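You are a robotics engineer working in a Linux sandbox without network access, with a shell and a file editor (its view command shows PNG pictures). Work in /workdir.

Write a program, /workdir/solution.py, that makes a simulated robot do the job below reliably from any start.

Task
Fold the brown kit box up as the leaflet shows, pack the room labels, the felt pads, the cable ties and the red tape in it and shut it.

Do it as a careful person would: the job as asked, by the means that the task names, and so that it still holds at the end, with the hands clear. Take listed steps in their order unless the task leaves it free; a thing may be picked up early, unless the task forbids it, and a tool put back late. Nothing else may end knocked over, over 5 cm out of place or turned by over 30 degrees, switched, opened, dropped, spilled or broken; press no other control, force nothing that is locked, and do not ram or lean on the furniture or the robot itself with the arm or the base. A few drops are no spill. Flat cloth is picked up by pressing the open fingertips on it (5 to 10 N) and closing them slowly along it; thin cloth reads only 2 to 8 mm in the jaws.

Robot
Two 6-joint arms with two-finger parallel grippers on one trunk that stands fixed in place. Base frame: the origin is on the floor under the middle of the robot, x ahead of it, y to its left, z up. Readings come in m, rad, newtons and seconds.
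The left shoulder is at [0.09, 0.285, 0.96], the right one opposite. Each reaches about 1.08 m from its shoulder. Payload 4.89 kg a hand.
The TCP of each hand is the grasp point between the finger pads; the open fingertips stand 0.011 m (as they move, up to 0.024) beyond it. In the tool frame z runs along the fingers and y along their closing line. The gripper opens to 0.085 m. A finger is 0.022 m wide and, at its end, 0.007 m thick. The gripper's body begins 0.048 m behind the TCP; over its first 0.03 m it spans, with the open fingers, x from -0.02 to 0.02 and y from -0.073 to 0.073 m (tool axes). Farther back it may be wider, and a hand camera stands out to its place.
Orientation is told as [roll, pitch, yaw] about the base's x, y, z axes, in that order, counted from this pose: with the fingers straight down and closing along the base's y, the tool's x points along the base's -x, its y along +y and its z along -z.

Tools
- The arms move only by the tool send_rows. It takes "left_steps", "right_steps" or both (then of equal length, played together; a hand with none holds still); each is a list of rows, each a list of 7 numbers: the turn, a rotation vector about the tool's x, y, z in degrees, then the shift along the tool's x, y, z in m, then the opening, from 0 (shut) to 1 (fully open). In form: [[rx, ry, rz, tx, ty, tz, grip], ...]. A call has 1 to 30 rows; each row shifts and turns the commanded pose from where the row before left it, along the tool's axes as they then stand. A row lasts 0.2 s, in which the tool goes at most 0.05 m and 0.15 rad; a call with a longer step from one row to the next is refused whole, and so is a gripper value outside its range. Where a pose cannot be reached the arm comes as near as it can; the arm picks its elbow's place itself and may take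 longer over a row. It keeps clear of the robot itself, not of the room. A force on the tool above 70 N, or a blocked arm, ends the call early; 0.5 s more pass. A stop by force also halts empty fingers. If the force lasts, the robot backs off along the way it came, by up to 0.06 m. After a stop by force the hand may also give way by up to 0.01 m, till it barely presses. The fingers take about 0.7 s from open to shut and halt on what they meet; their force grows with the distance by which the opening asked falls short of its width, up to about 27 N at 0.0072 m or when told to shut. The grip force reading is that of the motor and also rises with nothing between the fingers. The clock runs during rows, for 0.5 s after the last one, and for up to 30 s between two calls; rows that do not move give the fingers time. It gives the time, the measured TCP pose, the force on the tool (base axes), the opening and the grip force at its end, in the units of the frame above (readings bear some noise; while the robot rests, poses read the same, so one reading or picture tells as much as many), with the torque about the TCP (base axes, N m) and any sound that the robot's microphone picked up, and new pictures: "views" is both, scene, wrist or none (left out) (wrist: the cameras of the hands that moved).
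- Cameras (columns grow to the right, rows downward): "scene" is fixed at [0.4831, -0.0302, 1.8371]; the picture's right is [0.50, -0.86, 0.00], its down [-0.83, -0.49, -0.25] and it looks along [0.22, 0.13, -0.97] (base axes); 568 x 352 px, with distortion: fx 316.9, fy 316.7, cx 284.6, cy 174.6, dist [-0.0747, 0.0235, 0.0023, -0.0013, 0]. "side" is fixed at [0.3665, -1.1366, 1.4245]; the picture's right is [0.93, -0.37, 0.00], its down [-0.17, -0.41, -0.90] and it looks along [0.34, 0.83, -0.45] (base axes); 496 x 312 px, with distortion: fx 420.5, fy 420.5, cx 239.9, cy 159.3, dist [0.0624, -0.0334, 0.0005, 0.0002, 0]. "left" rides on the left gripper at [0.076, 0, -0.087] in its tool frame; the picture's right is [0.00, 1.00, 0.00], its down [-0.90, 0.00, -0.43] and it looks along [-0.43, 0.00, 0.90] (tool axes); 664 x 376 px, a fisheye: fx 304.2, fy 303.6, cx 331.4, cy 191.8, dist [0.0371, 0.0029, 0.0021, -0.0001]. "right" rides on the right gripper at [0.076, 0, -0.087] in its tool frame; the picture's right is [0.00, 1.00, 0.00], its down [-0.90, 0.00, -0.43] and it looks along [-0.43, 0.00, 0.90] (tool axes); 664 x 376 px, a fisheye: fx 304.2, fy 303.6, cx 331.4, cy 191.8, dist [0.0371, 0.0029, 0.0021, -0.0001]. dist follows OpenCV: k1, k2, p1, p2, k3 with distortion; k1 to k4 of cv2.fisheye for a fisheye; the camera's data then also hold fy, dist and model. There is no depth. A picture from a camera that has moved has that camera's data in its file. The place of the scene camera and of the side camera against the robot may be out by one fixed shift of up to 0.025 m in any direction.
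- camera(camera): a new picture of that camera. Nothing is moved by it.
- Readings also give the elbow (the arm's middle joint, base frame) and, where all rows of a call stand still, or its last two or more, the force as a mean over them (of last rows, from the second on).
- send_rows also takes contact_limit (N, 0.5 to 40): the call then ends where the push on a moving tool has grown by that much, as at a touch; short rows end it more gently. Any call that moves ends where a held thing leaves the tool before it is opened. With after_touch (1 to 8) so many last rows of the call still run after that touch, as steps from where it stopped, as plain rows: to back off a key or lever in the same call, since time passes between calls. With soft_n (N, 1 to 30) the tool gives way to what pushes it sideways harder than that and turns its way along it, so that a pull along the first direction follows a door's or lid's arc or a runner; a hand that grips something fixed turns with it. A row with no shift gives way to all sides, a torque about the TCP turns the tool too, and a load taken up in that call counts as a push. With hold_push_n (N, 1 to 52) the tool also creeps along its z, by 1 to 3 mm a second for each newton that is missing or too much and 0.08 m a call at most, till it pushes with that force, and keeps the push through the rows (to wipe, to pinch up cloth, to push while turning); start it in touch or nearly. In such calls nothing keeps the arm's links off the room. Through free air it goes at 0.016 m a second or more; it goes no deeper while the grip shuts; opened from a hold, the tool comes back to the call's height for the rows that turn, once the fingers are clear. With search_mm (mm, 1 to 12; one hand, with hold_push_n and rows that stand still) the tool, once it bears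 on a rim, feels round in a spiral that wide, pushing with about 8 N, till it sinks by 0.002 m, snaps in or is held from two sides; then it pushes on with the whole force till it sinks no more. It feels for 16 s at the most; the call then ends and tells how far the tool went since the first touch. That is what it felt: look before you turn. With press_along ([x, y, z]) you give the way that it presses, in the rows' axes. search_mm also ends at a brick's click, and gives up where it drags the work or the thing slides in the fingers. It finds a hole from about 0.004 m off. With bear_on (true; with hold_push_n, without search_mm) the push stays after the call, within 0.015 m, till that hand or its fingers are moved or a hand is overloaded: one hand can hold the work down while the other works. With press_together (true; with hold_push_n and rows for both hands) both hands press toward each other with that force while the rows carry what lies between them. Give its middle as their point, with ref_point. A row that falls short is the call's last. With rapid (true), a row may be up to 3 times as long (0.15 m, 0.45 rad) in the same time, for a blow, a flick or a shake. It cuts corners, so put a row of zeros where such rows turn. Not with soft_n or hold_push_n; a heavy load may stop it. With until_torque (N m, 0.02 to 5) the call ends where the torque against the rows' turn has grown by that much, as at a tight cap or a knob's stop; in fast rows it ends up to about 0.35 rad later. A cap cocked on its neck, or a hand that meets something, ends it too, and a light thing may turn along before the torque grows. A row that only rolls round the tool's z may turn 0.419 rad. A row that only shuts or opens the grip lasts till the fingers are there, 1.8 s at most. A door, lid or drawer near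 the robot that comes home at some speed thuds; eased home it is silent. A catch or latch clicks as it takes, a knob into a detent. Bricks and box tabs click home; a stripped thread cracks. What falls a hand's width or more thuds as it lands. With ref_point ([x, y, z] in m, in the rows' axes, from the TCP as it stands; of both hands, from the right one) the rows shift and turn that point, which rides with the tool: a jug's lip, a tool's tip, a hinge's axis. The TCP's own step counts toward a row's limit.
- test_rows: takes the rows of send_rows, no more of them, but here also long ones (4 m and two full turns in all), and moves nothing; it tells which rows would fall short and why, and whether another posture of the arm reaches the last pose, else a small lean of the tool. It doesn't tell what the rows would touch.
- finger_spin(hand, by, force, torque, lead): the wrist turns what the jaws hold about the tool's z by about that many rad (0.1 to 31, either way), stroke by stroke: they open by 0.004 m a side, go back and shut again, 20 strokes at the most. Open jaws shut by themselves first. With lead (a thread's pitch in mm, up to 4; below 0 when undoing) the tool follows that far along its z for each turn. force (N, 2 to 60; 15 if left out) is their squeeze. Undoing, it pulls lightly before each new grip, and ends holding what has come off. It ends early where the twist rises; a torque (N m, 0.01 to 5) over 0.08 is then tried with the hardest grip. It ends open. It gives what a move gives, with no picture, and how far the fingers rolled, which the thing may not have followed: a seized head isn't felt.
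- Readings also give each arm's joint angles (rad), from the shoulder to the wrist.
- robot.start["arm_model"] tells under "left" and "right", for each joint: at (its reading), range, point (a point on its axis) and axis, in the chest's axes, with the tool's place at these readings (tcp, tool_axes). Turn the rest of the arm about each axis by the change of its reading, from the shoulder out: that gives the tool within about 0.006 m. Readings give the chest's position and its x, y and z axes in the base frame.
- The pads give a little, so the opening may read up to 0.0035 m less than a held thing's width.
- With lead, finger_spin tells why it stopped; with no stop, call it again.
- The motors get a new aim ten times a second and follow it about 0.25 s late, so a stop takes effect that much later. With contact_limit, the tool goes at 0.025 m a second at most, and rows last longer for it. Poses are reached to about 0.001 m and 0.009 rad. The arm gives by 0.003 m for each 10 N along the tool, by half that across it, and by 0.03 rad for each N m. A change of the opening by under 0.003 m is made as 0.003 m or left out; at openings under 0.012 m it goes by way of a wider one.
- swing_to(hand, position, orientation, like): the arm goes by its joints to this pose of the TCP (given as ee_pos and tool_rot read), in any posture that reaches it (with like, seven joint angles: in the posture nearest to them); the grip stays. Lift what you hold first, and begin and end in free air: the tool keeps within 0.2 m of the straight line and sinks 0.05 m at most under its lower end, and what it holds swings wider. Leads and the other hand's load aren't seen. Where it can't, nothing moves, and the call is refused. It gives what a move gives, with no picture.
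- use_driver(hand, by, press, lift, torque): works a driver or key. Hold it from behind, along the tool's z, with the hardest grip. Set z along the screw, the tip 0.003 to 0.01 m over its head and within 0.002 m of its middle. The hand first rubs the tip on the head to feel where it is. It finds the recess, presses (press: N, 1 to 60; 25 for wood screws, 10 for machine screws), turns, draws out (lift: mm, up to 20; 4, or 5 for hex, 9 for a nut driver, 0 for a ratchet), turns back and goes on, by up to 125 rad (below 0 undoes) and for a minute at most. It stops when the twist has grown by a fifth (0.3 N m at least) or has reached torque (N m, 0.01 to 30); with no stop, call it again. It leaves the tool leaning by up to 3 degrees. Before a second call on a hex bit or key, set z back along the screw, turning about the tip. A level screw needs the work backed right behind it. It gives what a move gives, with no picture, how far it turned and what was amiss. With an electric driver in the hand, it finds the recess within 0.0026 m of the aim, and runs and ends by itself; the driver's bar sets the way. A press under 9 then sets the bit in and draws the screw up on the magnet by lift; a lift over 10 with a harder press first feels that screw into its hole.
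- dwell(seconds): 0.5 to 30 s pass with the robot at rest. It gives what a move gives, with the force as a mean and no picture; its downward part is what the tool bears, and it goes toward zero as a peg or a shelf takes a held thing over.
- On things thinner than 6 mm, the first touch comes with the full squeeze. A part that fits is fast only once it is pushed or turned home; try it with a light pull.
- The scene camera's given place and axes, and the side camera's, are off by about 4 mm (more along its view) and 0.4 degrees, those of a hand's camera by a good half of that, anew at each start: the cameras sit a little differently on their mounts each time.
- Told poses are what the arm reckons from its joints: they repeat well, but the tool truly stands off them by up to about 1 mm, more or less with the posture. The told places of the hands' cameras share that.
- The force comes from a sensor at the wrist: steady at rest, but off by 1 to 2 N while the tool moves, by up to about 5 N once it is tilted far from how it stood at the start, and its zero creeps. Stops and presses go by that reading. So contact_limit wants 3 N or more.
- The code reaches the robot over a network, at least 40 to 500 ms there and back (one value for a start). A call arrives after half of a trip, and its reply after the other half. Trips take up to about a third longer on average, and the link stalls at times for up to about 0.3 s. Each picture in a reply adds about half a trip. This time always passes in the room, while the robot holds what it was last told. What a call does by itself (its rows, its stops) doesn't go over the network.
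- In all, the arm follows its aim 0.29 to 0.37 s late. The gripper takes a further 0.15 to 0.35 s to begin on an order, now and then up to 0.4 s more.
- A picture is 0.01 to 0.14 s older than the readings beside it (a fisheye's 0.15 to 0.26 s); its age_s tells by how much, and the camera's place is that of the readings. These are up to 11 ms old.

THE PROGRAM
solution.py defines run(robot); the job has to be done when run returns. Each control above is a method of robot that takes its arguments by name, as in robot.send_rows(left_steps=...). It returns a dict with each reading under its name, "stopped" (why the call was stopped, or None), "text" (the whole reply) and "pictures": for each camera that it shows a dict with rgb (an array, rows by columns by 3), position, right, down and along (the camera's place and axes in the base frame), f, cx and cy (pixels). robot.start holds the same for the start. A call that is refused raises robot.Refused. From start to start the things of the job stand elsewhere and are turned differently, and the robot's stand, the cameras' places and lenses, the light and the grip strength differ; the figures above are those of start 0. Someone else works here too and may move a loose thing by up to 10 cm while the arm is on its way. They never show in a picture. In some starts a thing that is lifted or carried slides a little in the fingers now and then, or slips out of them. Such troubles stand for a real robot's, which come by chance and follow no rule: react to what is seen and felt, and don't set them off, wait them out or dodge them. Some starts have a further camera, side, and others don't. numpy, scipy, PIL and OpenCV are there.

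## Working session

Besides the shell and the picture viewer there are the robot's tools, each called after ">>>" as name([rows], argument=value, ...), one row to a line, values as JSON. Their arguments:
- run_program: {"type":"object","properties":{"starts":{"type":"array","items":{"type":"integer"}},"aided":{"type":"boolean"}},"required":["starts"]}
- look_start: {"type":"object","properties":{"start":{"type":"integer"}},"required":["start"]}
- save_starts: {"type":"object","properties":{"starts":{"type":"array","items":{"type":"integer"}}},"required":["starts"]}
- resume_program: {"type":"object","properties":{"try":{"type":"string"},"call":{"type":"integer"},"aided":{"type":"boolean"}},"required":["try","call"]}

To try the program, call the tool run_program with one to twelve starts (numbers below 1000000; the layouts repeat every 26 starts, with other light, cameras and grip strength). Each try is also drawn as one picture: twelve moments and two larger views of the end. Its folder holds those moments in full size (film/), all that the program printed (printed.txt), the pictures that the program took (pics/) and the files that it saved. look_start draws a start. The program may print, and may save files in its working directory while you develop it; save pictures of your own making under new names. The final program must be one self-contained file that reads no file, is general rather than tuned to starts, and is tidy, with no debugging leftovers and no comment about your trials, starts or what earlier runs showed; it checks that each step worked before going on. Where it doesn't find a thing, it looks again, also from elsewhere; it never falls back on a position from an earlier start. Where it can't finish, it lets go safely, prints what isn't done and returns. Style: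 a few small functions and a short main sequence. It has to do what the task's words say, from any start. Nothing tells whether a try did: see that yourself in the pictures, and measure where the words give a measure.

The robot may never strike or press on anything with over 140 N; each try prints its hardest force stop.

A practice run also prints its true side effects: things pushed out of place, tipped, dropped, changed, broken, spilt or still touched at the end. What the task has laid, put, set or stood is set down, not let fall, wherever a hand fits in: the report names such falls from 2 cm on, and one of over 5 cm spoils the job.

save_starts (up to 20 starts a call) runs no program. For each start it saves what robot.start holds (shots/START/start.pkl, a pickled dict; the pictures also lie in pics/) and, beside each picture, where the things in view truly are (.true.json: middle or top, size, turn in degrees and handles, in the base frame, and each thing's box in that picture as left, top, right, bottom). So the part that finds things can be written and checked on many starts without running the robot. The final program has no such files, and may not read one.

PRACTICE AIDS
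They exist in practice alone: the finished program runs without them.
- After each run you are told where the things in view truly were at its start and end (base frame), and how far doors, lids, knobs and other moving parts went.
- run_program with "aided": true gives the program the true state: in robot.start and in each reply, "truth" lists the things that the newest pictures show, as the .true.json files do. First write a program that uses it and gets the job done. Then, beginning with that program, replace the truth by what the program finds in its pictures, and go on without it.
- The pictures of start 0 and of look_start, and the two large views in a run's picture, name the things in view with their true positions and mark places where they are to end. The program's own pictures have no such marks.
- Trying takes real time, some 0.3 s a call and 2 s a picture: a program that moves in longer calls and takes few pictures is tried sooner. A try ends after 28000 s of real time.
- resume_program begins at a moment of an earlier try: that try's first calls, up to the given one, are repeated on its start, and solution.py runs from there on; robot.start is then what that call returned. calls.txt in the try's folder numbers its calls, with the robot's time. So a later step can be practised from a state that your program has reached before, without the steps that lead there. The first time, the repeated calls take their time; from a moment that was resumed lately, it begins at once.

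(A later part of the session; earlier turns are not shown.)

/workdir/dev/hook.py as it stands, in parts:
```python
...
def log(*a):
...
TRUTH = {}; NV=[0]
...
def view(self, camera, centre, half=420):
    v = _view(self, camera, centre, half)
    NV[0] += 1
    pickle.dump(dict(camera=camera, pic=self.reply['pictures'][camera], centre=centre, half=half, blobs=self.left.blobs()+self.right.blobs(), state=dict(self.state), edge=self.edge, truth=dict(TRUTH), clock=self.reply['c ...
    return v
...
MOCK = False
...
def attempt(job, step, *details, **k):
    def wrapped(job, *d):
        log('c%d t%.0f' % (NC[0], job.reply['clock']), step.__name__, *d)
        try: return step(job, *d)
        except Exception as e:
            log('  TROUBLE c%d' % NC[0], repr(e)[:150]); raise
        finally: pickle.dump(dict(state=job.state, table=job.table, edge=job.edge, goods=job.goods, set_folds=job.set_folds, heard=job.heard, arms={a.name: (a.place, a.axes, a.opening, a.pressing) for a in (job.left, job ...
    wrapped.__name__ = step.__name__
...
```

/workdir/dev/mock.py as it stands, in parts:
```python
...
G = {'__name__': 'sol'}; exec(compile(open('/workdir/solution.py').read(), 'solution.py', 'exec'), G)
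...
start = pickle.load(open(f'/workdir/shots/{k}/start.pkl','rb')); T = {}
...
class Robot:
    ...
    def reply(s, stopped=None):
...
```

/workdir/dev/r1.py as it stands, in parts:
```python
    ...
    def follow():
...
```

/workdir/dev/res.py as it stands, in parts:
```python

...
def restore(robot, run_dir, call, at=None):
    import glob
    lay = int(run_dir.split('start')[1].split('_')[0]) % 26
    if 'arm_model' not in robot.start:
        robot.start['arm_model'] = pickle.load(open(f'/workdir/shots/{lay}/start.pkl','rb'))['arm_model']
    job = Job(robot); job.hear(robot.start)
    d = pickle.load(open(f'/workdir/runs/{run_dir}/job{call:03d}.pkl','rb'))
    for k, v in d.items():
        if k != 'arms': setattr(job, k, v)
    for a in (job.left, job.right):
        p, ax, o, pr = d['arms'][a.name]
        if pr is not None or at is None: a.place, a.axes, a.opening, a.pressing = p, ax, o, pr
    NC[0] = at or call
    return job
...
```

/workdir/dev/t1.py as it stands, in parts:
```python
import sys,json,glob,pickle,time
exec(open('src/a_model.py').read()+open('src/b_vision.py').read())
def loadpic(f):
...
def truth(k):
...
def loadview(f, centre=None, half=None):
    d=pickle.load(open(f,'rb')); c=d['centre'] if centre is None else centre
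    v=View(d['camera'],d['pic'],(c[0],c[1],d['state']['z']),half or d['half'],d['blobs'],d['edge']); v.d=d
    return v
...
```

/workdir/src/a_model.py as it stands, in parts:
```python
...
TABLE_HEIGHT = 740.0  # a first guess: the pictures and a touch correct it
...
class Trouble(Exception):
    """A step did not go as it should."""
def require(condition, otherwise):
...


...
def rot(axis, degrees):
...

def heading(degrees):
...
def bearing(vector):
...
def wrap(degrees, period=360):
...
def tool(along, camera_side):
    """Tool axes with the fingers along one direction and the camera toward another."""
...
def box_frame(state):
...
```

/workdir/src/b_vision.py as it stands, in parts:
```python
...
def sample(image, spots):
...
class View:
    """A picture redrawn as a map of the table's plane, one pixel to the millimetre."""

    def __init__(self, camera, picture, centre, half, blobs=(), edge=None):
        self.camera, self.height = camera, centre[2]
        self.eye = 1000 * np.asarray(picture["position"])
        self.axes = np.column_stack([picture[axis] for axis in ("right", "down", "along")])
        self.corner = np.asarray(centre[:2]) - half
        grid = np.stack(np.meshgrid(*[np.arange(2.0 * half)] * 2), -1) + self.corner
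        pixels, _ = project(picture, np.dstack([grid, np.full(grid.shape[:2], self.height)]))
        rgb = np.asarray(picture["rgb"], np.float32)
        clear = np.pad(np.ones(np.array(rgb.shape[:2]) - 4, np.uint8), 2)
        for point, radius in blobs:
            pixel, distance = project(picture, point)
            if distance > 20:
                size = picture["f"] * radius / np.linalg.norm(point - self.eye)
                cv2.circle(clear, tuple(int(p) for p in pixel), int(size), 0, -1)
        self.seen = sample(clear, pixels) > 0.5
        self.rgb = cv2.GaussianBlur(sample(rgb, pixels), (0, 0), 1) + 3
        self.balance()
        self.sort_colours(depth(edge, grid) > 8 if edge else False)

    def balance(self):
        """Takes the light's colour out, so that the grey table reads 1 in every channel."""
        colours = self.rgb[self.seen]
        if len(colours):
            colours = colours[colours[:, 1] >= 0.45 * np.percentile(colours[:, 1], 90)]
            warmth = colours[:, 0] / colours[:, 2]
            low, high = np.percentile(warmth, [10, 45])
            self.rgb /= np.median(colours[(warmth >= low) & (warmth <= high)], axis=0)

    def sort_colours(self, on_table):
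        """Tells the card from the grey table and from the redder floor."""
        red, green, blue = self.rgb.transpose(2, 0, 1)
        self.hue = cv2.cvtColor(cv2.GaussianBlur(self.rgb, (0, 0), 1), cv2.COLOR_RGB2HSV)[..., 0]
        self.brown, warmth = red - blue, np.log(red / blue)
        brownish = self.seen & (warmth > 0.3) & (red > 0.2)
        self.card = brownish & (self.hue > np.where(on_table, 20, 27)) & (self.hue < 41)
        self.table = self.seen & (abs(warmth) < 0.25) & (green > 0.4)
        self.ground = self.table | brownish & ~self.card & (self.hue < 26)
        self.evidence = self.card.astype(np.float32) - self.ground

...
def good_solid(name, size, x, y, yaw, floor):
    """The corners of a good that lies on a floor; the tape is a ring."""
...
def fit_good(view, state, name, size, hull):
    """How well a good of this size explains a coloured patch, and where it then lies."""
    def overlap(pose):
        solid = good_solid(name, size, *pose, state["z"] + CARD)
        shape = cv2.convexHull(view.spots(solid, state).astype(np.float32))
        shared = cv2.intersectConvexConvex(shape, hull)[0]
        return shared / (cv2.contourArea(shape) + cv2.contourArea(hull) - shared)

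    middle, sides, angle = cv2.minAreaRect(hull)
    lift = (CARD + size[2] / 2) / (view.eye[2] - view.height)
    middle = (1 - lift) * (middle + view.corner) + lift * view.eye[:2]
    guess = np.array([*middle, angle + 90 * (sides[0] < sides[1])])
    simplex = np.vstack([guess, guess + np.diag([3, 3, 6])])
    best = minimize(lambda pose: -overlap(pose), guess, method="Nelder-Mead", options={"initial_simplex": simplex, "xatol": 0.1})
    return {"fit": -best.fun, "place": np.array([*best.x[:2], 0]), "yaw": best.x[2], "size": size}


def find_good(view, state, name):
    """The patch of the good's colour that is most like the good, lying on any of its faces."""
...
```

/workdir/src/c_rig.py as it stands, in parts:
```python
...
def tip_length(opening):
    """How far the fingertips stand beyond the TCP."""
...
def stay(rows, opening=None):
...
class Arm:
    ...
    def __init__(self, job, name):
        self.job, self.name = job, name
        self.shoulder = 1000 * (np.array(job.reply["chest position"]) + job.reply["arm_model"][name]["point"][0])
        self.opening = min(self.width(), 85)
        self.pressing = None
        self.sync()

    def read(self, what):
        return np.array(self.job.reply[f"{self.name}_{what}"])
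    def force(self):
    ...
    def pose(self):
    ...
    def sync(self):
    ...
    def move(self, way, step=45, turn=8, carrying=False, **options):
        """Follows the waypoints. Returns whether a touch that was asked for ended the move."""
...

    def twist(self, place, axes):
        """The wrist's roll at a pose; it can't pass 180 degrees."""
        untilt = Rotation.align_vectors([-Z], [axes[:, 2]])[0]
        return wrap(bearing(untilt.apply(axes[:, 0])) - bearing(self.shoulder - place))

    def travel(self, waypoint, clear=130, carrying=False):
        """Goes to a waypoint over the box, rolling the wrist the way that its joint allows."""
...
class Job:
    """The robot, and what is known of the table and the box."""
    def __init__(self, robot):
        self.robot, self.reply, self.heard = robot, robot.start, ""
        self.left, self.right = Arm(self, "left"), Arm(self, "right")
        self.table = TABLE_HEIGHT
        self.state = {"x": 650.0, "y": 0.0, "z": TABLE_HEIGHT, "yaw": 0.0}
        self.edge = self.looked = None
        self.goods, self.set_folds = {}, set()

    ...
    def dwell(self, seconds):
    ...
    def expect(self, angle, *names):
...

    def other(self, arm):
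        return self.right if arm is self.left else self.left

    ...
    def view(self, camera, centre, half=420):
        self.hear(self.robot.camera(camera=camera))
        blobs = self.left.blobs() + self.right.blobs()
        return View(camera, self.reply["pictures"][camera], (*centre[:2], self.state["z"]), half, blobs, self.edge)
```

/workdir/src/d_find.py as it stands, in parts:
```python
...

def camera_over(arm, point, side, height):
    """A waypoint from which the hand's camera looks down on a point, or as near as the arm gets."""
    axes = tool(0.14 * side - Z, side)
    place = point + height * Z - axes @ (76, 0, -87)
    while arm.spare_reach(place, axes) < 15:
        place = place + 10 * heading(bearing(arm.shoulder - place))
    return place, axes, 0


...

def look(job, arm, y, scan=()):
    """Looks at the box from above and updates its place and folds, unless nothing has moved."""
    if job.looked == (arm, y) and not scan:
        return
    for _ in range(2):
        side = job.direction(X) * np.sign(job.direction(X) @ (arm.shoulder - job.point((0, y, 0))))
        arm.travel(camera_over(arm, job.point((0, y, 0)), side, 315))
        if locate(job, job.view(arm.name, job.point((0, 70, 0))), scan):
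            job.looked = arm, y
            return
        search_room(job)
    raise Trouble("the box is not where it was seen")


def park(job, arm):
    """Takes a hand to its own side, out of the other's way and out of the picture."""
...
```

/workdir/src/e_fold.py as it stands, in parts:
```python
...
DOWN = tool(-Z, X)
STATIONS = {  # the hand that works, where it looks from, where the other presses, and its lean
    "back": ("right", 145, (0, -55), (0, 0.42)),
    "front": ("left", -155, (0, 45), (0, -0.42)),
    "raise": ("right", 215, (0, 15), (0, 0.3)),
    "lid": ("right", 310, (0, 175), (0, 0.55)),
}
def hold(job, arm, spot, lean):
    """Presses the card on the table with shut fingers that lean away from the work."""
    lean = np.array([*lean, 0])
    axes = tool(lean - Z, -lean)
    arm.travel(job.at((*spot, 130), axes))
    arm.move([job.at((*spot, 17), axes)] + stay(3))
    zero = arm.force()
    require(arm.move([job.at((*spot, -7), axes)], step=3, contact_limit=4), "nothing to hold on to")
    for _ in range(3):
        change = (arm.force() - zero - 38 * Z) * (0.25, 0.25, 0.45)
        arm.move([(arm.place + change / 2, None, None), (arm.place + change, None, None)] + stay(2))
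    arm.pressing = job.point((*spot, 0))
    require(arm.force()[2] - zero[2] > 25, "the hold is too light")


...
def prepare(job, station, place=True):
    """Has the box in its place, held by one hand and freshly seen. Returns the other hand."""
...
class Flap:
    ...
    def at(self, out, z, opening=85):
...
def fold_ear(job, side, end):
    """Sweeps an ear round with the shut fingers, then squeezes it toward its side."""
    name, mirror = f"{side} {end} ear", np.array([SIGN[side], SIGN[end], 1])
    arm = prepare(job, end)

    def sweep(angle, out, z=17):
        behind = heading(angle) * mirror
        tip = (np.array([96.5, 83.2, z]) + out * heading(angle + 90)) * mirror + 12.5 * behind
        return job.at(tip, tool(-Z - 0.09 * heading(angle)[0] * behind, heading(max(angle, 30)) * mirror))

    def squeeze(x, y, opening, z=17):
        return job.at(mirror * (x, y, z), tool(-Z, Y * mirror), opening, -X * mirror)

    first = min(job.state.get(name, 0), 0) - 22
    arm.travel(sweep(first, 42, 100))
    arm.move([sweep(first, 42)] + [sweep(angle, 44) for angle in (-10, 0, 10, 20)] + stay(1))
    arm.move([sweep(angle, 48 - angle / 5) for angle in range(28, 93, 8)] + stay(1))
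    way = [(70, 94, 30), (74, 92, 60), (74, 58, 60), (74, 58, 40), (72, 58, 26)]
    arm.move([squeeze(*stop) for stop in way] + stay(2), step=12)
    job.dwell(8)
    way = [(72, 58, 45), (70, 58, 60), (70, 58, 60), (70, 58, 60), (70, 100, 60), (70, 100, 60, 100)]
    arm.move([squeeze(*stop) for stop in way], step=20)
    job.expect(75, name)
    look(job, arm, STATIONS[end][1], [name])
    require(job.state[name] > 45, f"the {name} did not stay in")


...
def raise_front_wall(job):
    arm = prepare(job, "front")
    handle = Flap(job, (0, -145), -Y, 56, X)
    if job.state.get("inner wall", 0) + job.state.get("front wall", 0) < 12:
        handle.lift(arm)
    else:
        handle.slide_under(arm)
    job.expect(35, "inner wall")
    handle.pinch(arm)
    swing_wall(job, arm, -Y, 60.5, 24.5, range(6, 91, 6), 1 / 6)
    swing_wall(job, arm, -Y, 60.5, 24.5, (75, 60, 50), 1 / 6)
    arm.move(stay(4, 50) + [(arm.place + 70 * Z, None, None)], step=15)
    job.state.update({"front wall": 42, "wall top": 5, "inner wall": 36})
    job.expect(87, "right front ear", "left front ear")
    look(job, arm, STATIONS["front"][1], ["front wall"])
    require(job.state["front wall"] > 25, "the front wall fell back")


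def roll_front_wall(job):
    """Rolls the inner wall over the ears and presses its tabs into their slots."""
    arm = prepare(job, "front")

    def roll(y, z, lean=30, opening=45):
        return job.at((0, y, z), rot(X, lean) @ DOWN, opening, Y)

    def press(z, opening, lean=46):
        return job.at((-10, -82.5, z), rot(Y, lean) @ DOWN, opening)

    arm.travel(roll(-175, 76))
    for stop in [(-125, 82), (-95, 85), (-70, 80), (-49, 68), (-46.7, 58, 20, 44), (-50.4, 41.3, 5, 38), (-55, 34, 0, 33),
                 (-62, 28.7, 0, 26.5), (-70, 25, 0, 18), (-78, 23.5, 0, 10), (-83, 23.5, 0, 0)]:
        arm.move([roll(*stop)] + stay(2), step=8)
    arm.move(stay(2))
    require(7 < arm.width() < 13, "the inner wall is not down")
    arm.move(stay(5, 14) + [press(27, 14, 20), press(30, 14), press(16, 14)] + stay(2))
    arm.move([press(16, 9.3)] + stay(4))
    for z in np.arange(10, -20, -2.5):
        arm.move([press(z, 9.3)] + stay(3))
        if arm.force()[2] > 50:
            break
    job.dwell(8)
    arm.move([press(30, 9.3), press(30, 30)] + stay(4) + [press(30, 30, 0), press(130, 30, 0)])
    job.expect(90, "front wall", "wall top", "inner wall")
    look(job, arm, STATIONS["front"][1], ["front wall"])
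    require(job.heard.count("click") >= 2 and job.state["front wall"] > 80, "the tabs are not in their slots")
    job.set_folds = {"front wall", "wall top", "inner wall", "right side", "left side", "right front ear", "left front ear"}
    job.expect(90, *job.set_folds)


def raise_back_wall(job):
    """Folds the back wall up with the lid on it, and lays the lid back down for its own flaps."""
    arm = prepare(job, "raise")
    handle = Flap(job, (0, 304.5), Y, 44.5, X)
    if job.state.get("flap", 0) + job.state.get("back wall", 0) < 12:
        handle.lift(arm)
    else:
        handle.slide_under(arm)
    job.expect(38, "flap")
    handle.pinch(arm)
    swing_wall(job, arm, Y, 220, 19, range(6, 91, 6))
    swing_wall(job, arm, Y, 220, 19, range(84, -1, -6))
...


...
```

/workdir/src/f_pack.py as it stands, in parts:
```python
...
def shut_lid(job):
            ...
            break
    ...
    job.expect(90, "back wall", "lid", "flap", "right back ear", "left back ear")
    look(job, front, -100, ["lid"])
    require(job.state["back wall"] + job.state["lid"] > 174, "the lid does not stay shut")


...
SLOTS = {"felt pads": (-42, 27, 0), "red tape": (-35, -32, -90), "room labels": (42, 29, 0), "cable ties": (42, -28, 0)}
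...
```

```bash
cd /workdir && python3 - <<'E'
def sub(p, a, b):
    s=open(p).read(); assert s.count(a)==1, (p, a, s.count(a)); open(p,'w').write(s.replace(a,b))
# rig
sub('src/c_rig.py','''        self.pressing = None
        self.sync()

    def read''','''        self.pressing = self.unloaded = None
        self.sync()

    def read''')
sub('src/c_rig.py','''            done = re.search(r"row (\\d+)", stopped)
''','''            self.job.other(self).bear_down()
            done = re.search(r"row (\\d+)", stopped)
''')
sub('src/c_rig.py','''    def twist(self''','''    def bear_down(self):
        """Brings a hold up to its force; any stop of either hand slackens it."""
        if self.pressing is None:
            return
        self.sync()
        for _ in range(3):
            change = (self.force() - self.unloaded - 38 * Z) * (0.25, 0.25, 0.45)
            if np.linalg.norm(change) > 1:
                self.move([(self.place + change / 2, None, None), (self.place + change, None, None)] + stay(2))
        require(self.force()[2] - self.unloaded[2] > 25, "the hold is too light")

    def twist(self''')
sub('src/c_rig.py','''    def other(self, arm):''','''    def follow(self, arm, box_direction):
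        """Takes the box to be where the wall between the fingers has drawn the hand."""
        direction = self.direction(box_direction)
        shift = direction * (direction @ (arm.pose()[0] - arm.place))
        self.state.update(x=self.state["x"] + shift[0], y=self.state["y"] + shift[1])

    def other(self, arm):''')
# hold
sub('src/e_fold.py','''    zero = arm.force()
    require(arm.move([job.at((*spot, -7), axes)], step=3, contact_limit=4), "nothing to hold on to")
    for _ in range(3):
        change = (arm.force() - zero - 38 * Z) * (0.25, 0.25, 0.45)
        arm.move([(arm.place + change / 2, None, None), (arm.place + change, None, None)] + stay(2))
    arm.pressing = job.point((*spot, 0))
    require(arm.force()[2] - zero[2] > 25, "the hold is too light")
''','''    arm.unloaded = arm.force()
    require(arm.move([job.at((*spot, -7), axes)], step=3, contact_limit=4), "nothing to hold on to")
    arm.pressing = job.point((*spot, 0))
    arm.bear_down()
''')
sub('src/e_fold.py','''    job.expect(75, name)
    look(job, arm, STATIONS[end][1], [name])
    require(job.state[name] > 45, f"the {name} did not stay in")
''','''    job.expect(87, name)
    look(job, arm, STATIONS[end][1], [name])
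    require(job.state[name] > 45, f"the {name} did not stay in")
    job.expect(87, name)
    job.set_folds.add(name)
''')
sub('src/e_fold.py','''    job.expect(87, "right front ear", "left front ear")
''','')
s=open('src/e_fold.py').read()
a=s.index('def roll_front_wall'); b=s.index('def raise_back_wall')
s=s[:a]+'''def roll_front_wall(job):
    """Rolls the inner wall over the ears: one fingertip leads it round, the other backs the wall."""
    arm = prepare(job, "front")

    def fingertips(inner, outer):
        span = np.subtract(inner, outer)
        return job.at((0, *inner), rot(X, bearing(span)) @ DOWN, np.linalg.norm(span), Y)

    inner = [(-125, 82), (-95, 85), (-70, 80), (-49, 68), (-47, 58), (-50, 41), (-55, 34), (-62, 29), (-70, 25), (-78, 24), (-83, 24)]
    outer = [(-175, 40), (-145, 38), (-115, 37), (-89, 39), (-88, 41), (-88, 38), (-88, 34), (-88, 29), (-88, 25), (-88, 24), (-83, 24)]
    arm.travel(fingertips((-165, 76), (-212, 37)))
    for pair in zip(inner, outer):
        arm.move([fingertips(*pair)] + stay(2), step=8)
    arm.move(stay(2))
    require(7 < arm.width() < 13, "the inner wall is not down")
    seat_tabs(job, arm)
    job.expect(90, "front wall", "wall top", "inner wall")
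    look(job, arm, STATIONS["front"][1], ["front wall"])
    require(job.state["front wall"] > 80, "the tabs are not in their slots")
    job.set_folds |= {"front wall", "wall top", "inner wall", "right side", "left side"}
    job.expect(90, *job.set_folds)


def seat_tabs(job, arm):
    """Presses the rolled wall down with the knuckles, while the pads keep the tabs over their slots."""
    def astride(z, opening, lean=46):
        return job.at((-10, -83, z), rot(Y, lean) @ DOWN, opening)

    job.heard = ""
    job.follow(arm, Y)
    arm.move(stay(5, 14) + [astride(27, 14, 20), astride(30, 14), astride(16, 14)] + stay(2))
    arm.move([astride(16, 8.8)] + stay(4))
    for z in np.arange(10, -20, -2.5):
        job.follow(arm, Y)
        arm.move([astride(z, 8.8)] + stay(3))
        push = arm.force()[2]
        if push > 30 and job.heard.count("click") < 2:
            arm.move(stay(4, 0) + stay(5, 8.8))
        if push > 50:
            break
    job.dwell(8)
    arm.move([astride(30, 8.8), astride(30, 30)] + stay(4) + [astride(30, 30, 0), astride(130, 30, 0)])


'''+s[b:]
open('src/e_fold.py','w').write(s)
# looks
sub('src/d_find.py','''def camera_over(arm, point, side, height):
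    """A waypoint from which the hand's camera looks down on a point, or as near as the arm gets."""
    axes = tool(0.14 * side - Z, side)
    place = point + height * Z - axes @ (76, 0, -87)
''','''def camera_over(arm, point, side, height, slant=0):
    """A waypoint from which the hand's camera looks down on a point, or as near as the arm gets."""
    tilt = rot(np.cross(Z, side), slant)
    axes = tilt @ tool(0.14 * side - Z, side)
    place = point + height * tilt @ Z - axes @ (76, 0, -87)
''')
sub('src/d_find.py','def look(job, arm, y, scan=()):','def look(job, arm, y, scan=(), slant=0):')
sub('src/d_find.py','side, 315))','side, 315, slant))')
sub('src/f_pack.py','''    look(job, front, -100, ["lid"])
''','''    look(job, front, -40, ["lid", "flap"], slant=40)
''')
s=open('src/f_pack.py').read()
a=s.index('SLOTS = ')
s=s[:a]+'''SLOTS = {"felt pads": (-40, 27, 0), "red tape": (-35, -32, -90), "room labels": (38, 29, 0), "cable ties": (38, -28, 0)}


def grip_over(job, arm, good, z, opening):
    """The waypoint with the fingertips across a good, so high over its foot."""
    toward = bearing(arm.shoulder - good["place"])
    axes = tool(-Z, heading(toward + wrap(good["yaw"] - toward, 180)))
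    return good["place"] + (job.table + 4 + z + tip_length(good["size"][1])) * Z, axes, opening


def freest_yaw(job, view, good):
    """The way to take a round good that leaves the fingers the most room."""
    pads = np.array([(x, side * y, 0) for x in range(-14, 15, 4) for y in range(38, 56, 3) for side in (1, -1)])
    middle = good["place"] + (job.state["z"] + 15) * Z

    def room(yaw):
        spots = view.spots(middle + pads @ rot(Z, yaw).T, job.state)[None]
        return (sample(view.table, spots) + 0.8 * sample(~view.seen, spots)).mean() - 0.001 * abs(yaw - good["yaw"])

    return max(good["yaw"] + np.arange(-90, 90, 10), key=room)


def seek(job, arm, name):
    """Looks for a good from high over the tray and over the box, then with the fixed cameras."""
    for y in (-320, -60):
        point = job.point((0, y, 0))
        arm.travel(camera_over(arm, point, heading(bearing(arm.shoulder - point)), 340))
        good = find_good(job.view(arm.name, point), job.state, name)
        if good:
            return good
    park(job, arm)
    for camera in job.fixed_cameras:
        good = find_good(job.view(camera, point, 600), job.state, name)
        if good:
            return good
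    raise Trouble(f"the {name} can't be seen")


def hover(job, arm, name):
    """Brings the open hand over a good, looking until the good is seen right under it."""
    for _ in range(5):
        good = job.goods[name] or seek(job, arm, name)
        arm.travel(grip_over(job, arm, good, 115, min(good["size"][1] + 24, 85)))
        view = job.view(arm.name, good["place"], 220)
        job.goods[name] = seen = find_good(view, job.state, name)
        if seen and seen["size"][0] == seen["size"][1]:
            seen["yaw"] = freest_yaw(job, view, {**seen, "yaw": good["yaw"]})
        if seen and seen["fit"] > 0.7 and np.linalg.norm(seen["place"] - good["place"]) < 8:
            break
    require(seen, f"the {name} can't be seen")
    return seen


def is_packed(job, good):
    """Whether a good lies on the box's floor, clear of where the lid's wings and flap come down."""
    corners = good_solid(good["name"], good["size"], *good["place"][:2], good["yaw"], 0) - job.point((0, 0, 0))
    x, y, _ = (corners @ box_frame(job.state)[0]).T
    return abs(x).max() < 87 and y.min() > -72 and y.max() < 74


def carry_good(job, arm, good):
    name, width = good["name"], good["size"][1]
    x, y, turn = SLOTS[name]

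    def put(z, opening):
        return *job.at((x, y, z), rot(Z, turn) @ DOWN, width)[:2], opening

    arm.travel(grip_over(job, arm, good, 35, min(width + 22, 85)), clear=0)
    require(not arm.move([grip_over(job, arm, good, 6, None)], step=5, contact_limit=8), f"no room beside the {name}")
    arm.move(stay(5, 0))
    require(abs(arm.width() - width) < 5, f"the {name} is not between the fingers")
    job.goods[name] = None
    arm.travel(put(40, 0), clear=100, carrying=True)
    arm.move([put(8, 0)], step=4, contact_limit=4, carrying=True)
    require(arm.width() > width - 8, f"the {name} has slipped")
    arm.move(stay(4, width + 9) + [put(110, None)])
    job.goods[name] = {**good, "place": job.point((x, y, 0)) * (1, 1, 0), "yaw": job.state["yaw"] + turn}


def pack(job, name):
    for _ in range(3):
        good = hover(job, job.left, name)
        if is_packed(job, good):
            return
        carry_good(job, job.left, good)
    raise Trouble(f"the {name} does not lie in the box")
'''
open('src/f_pack.py','w').write(s)
sub('src/b_vision.py','return {"fit": -best.fun,','return {"name": name, "fit": -best.fun,')
sub('src/c_rig.py','''        self.table = TABLE_HEIGHT
''','''        self.fixed_cameras = [name for name in ("scene", "side") if name in robot.start["pictures"]]
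        self.table = TABLE_HEIGHT
''')
s=open('dev/hook.py').read()
s+='''
_hover = hover
def hover(job, arm, name):
    g = _hover(job, arm, name); t = TRUTH.get(name)
    e = (g['place'][:2] - 1000*np.array(t['centre'][:2]), wrap(g['yaw']-t['yaw'],180), t.get('tilt')) if t and not MOCK else ''
    log('  v%d' % NV[0], name, g['size'], 'fit %.2f' % g['fit'], 'box', (g['place']-job.point((0,0,0))) @ box_frame(job.state)[0][:, :2], *e)
    return g
'''
s=s.replace("(a.place, a.axes, a.opening, a.pressing)","(a.place, a.axes, a.opening, a.pressing, a.unloaded)")
open('dev/hook.py','w').write(s)
sub('dev/res.py','''p, ax, o, pr = d['arms'][a.name]''','''p, ax, o, pr, a.unloaded = d['arms'][a.name]''')
sub('dev/res.py','''    job = Job(robot);''','''    robot.start.setdefault('pictures', {}); job = Job(robot); job.fixed_cameras = ['scene'];''')
E
dev/mk && python3 dev/mock.py 14 2>&1 | tail -30; grep -n "def render\|def camera" -A14 dev/mock.py | head -50
```

```text
pack felt pads: the felt pads does not lie in the box
pack felt pads: the felt pads does not lie in the box
pack felt pads: the felt pads does not lie in the box
pack felt pads: the felt pads does not lie in the box
Not done: pack felt pads, and the steps after it.
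mock done: t=826 calls=294 pics=65
73:    def camera(s, camera):
74-        s.pics += 1; job = JOB[0]
75-        if camera == 'scene' and s.pics == 1: return dict(stopped=None, text='', clock=s.t, pictures={camera: start['pictures'][camera]})
76-        pic = dict(start['pictures'][camera])
77-        if camera in s.p:
78-            R = s.R[camera]; pic.update(position=s.p[camera]+R@[.076,0,-.087], right=R@[0,1,0], down=R@[-.903,0,-.4296], along=R@[-.4296,0,.903])
79-        im = np.zeros(pic['rgb'].shape, np.uint8)+np.uint8([60,40,30])
80-        def fill(P, col):
81-            P = np.array(P, float); P = np.vstack([np.linspace(a,b,12) for a in P for b in P]); uv, z = G['project'](pic, P)
82-            if (z > 10).sum() > 3: cv2.fillConvexPoly(im, cv2.convexHull(np.round(uv[z>10]*8).astype(np.int32)), col, cv2.LINE_AA, 3)
83-        th, D = (-45, 636) if k in (3,24) else (0, float(os.environ.get('EDGE', 630))); Q = G['rot']([0,0,1], th)
84-        for d in range(0,600,100):
85-            for e in range(-700,600,100): fill([Q@(D+d+a,e+b,740) for a in (0,101) for b in (0,101)], (150,150,150))
86-        for sol in G['box_solids'](dict(job.state, z=740)): fill(sol, (160,120,80))
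87-        for n, col in (('room labels',(220,170,20)),('felt pads',(40,80,170)),('cable ties',(40,130,60)),('red tape',(180,35,30))):
```

```bash
cd /workdir && sed -n 87,96p dev/mock.py
```

```text
        for n, col in (('room labels',(220,170,20)),('felt pads',(40,80,170)),('cable ties',(40,130,60)),('red tape',(180,35,30))):
            t = T[n]; c = np.array(t['centre'])*1000; Q = G['rot']([0,0,1], t['yaw']); sz = np.array(t['size'])*500
            if n == 'red tape': fill([c+[27*np.cos(a),27*np.sin(a),z] for a in np.arange(0,6.28,.4) for z in (-9.5,9.5)], col)
            else: fill([c+Q@(sz*[a,b,z]) for a in (1,-1) for b in (1,-1) for z in (1,-1)], col)
        pic['rgb'] = im
        return dict(stopped=None, text='', clock=s.t, pictures={camera: pic})
if 'require' in G and not os.environ.get('STRICT'): G['require'] = lambda *a: None
G['MOCK'] = True; G['MOCK_T'] = T
r = Robot(); G['run'](r); print('mock done: t=%.0f calls=%d pics=%d' % (r.t, r.calls, r.pics))
```

```bash
cd /workdir && python3 - <<'E'
p='dev/mock.py'; s=open(p).read()
s=s.replace("""sz = np.array(t['size'])*500
""","""sz = np.array(t['size'])*500
            g = job.goods.get(n)
            if g and np.linalg.norm(g['place'][:2]-c[:2]) > 60: c = g['place']+[0,0,752]; Q = G['rot']([0,0,1], g['yaw'])
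""")
open(p,'w').write(s)
E
python3 dev/mock.py 14 2>&1 | tail -30
```

```text
pack room labels: the room labels does not lie in the box
pack room labels: the room labels does not lie in the box
pack room labels: the room labels does not lie in the box
pack room labels: the room labels does not lie in the box
Not done: pack room labels, and the steps after it.
mock done: t=864 calls=312 pics=71
```

```bash
cd /workdir && grep -n "chdir\|log.txt" dev/mock.py | head -3; tail -22 /tmp/mock/log.txt 2>/dev/null | cut -c1-150
```

```text
6:os.chdir('/tmp/mock'); open('log.txt','w')
  v35 red tape (54, 54, 19) fit 0.93 box [ -20.7 -352.1]
  v36 red tape (54, 54, 19) fit 0.97 box [-34.5 -32.7]
c243 t586 pack room labels
  v38 room labels (70, 45, 18) fit 0.92 box [-148.2 -342.2]
  v41 room labels (70, 45, 18) fit 0.92 box [-148.5 -342.1]
  v44 room labels (70, 45, 18) fit 0.92 box [-148.5 -342.1]
  TROUBLE c277 Trouble('the room labels does not lie in the box')
c279 t653 pack room labels
  v47 room labels (70, 45, 18) fit 0.92 box [-148.5 -342.1]
  v50 room labels (70, 45, 18) fit 0.92 box [-148.5 -342.1]
  v53 room labels (70, 45, 18) fit 0.92 box [-148.5 -342.1]
  TROUBLE c315 Trouble('the room labels does not lie in the box')
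c317 t723 pack room labels
  v56 room labels (70, 45, 18) fit 0.92 box [-148.5 -342.1]
  v59 room labels (70, 45, 18) fit 0.92 box [-148.5 -342.1]
  v62 room labels (70, 45, 18) fit 0.92 box [-148.5 -342.1]
  TROUBLE c353 Trouble('the room labels does not lie in the box')
c355 t793 pack room labels
  v65 room labels (70, 45, 18) fit 0.92 box [-148.5 -342.1]
  v68 room labels (70, 45, 18) fit 0.92 box [-148.5 -342.1]
  v71 room labels (70, 45, 18) fit 0.92 box [-148.5 -342.1]
  TROUBLE c391 Trouble('the room labels does not lie in the box')
```

```bash
cd /workdir && cat > /tmp/w.py <<'E'
exec(open('dev/t1.py').read())
ob=View.balance
def bal(self):
    a=self.rgb[self.seen][:50].copy(); ob(self); self.white=np.median(a/self.rgb[self.seen][:50],0)
View.balance=bal
for f in sorted(glob.glob('runs/042_start14/v*.pkl')):
    v=loadview(f)
    if v.camera=='left': print(f[-8:-4], v.white, np.round(v.white/v.white[1]*100), end=' | ')
E
python3 /tmp/w.py
```

```text
v005 [165.  155.1 147.2] [106. 100.  95.] | v006 [134.2 131.7 126.3] [102. 100.  96.] | v007 [137.3 133.1 126.7] [103. 100.  95.] | v016 [137.9 134.4 129.9] [103. 100.  97.] | v017 [127.6 124.5 120.1] [103. 100.  96.] | v018 [122.7 119.8 115.4] [102. 100.  96.] | v019 [129.6 126.5 122.1] [102. 100.  97.] | v020 [123.2 120.1 116. ] [103. 100.  97.] | v021 [128.8 125.6 121.4] [103. 100.  97.] | v022 [138.5 135.  130.5] [103. 100.  97.] | v023 [129.3 126.2 121.8] [102. 100.  97.] | v033 [130.2 126.7 122.4] [103. 100.  97.] | v034 [115.5 113.6 108.1] [102. 100.  95.] | v035 [101.4  99.7  93.7] [102. 100.  94.] | v036 [118.7 116.3 110.2] [102. 100.  95.] | v037 [97.6 94.7 92.3] [103. 100.  98.] | v038 [119.6 116.5 112.1] [103. 100.  96.] | v039 [141.8 138.9 135.7] [102. 100.  98.] | 
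```

```bash
cd /workdir && cat > /tmp/w.py <<'E'
exec(open('dev/t1.py').read())
ob=View.balance
def bal(self):
    self.raw=self.rgb.copy(); ob(self)
View.balance=bal
out=[]
for k in range(26):
  T=truth(k); c=np.array(T['brown kit box']['centre'])*1000
  for cam in ('scene','left','right'):
    v=View(cam,loadpic(f'shots/{k}/pics/000_{cam}.png') if glob.glob(f'shots/{k}/pics/000_{cam}.png') else loadpic(glob.glob(f'shots/{k}/pics/*_{cam}.png')[0]),(c[0],c[1],740),400)
    sat=1-v.raw.min(2)/v.raw.max(2)
    if v.table.sum()>3000 and v.card.sum()>3000: out.append((np.median(sat[v.table]),np.percentile(sat[v.table],90),np.percentile(sat[v.card],10),np.median(sat[v.card])))
out=np.array(out)*100; print(len(out)); print(out.min(0), np.median(out,0), out.max(0))
E
python3 /tmp/w.py
```

```text
78
[ 2.3  8.3 21.9 24.2] [12.1 19.6 40.5 42.3] [22.1 32.2 47.2 48.5]
```

```bash
cd /workdir && cat > dev/sub.py <<'E'
def sub(p, a, b):
    p = p if '/' in p else __import__('glob').glob(f'/workdir/src/{p}_*.py')[0]
    s=open(p).read(); assert s.count(a)==1, (p, a, s.count(a)); open(p,'w').write(s.replace(a,b))
def between(p, a, b, new):
    p = p if '/' in p else __import__('glob').glob(f'/workdir/src/{p}_*.py')[0]
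    s=open(p).read(); i=s.index(a); j=s.index(b, i) if b else len(s); open(p,'w').write(s[:i]+new+s[j:])
E
python3 - <<'E'
exec(open('dev/sub.py').read())
sub('b','blobs=(), edge=None):','blobs=(), edge=None, tint=None):')
sub('b','        self.balance()\n','        self.tint = self.balance(tint)\n')
between('b','    def balance','    def sort_colours','''    def balance(self, tint):
        """Takes the light's colour out, so that the grey table reads 1. Returns the table's tint."""
        colours = self.rgb[self.seen]
        require(len(colours), "the camera's view is blocked")
        colours = colours[colours[:, 1] >= 0.45 * np.percentile(colours[:, 1], 90)]
        warmth = np.log(colours[:, 0] / colours[:, 2])
        if tint is not None and (greyish := abs(warmth - tint) < 0.2).sum() > 500:
            colours, warmth = colours[greyish], warmth[greyish]
        low, high = np.percentile(warmth, [10, 45])
        grey = np.median(colours[(warmth >= low) & (warmth <= high)], axis=0)
        self.rgb /= grey
        return np.log(grey[0] / grey[2])

''')
sub('c','''        return View(camera, self.reply["pictures"][camera], (*centre[:2], self.state["z"]), half, blobs, self.edge)
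''','''        centre = (*centre[:2], self.state["z"])
        view = View(camera, self.reply["pictures"][camera], centre, half, blobs, self.edge, self.tints.get(camera))
        self.tints.setdefault(camera, view.tint)
        return view
''')
sub('c','self.goods, self.set_folds = {}, set()','self.goods, self.tints, self.set_folds = {}, {}, set()')
sub('dev/hook.py','goods=job.goods,','goods=job.goods, tints=job.tints,')
sub('dev/hook.py','edge=self.edge, truth','edge=self.edge, tint=self.tints[camera], truth')
sub('dev/t1.py',"d['edge']); v.d","d['edge'],d.get('tint')); v.d")
E
dev/mk && python3 dev/mock.py 14 2>&1 | tail -3; tail -12 /tmp/mock/log.txt | cut -c1-100
```

```text
The box is folded, packed and shut.
mock done: t=705 calls=248 pics=44
c231 t567 pack red tape
  v35 red tape (54, 54, 19) fit 0.93 box [ -20.7 -352.1]
  v36 red tape (54, 54, 19) fit 0.97 box [-34.5 -32.7]
c243 t586 pack room labels
  v38 room labels (70, 45, 18) fit 0.92 box [-148.2 -342.2]
  v39 room labels (70, 45, 18) fit 0.94 box [37.5 29.3]
c255 t607 pack cable ties
  v41 cable ties (80, 30, 18) fit 0.87 box [  46.8 -325.7]
  v42 cable ties (80, 30, 18) fit 0.94 box [ 38.8 -27.8]
c267 t628 shut_lid
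  v43 l  747 -32 180.2 
  v44 l  746 -31 180.8 LID=89 FLAP=90
```

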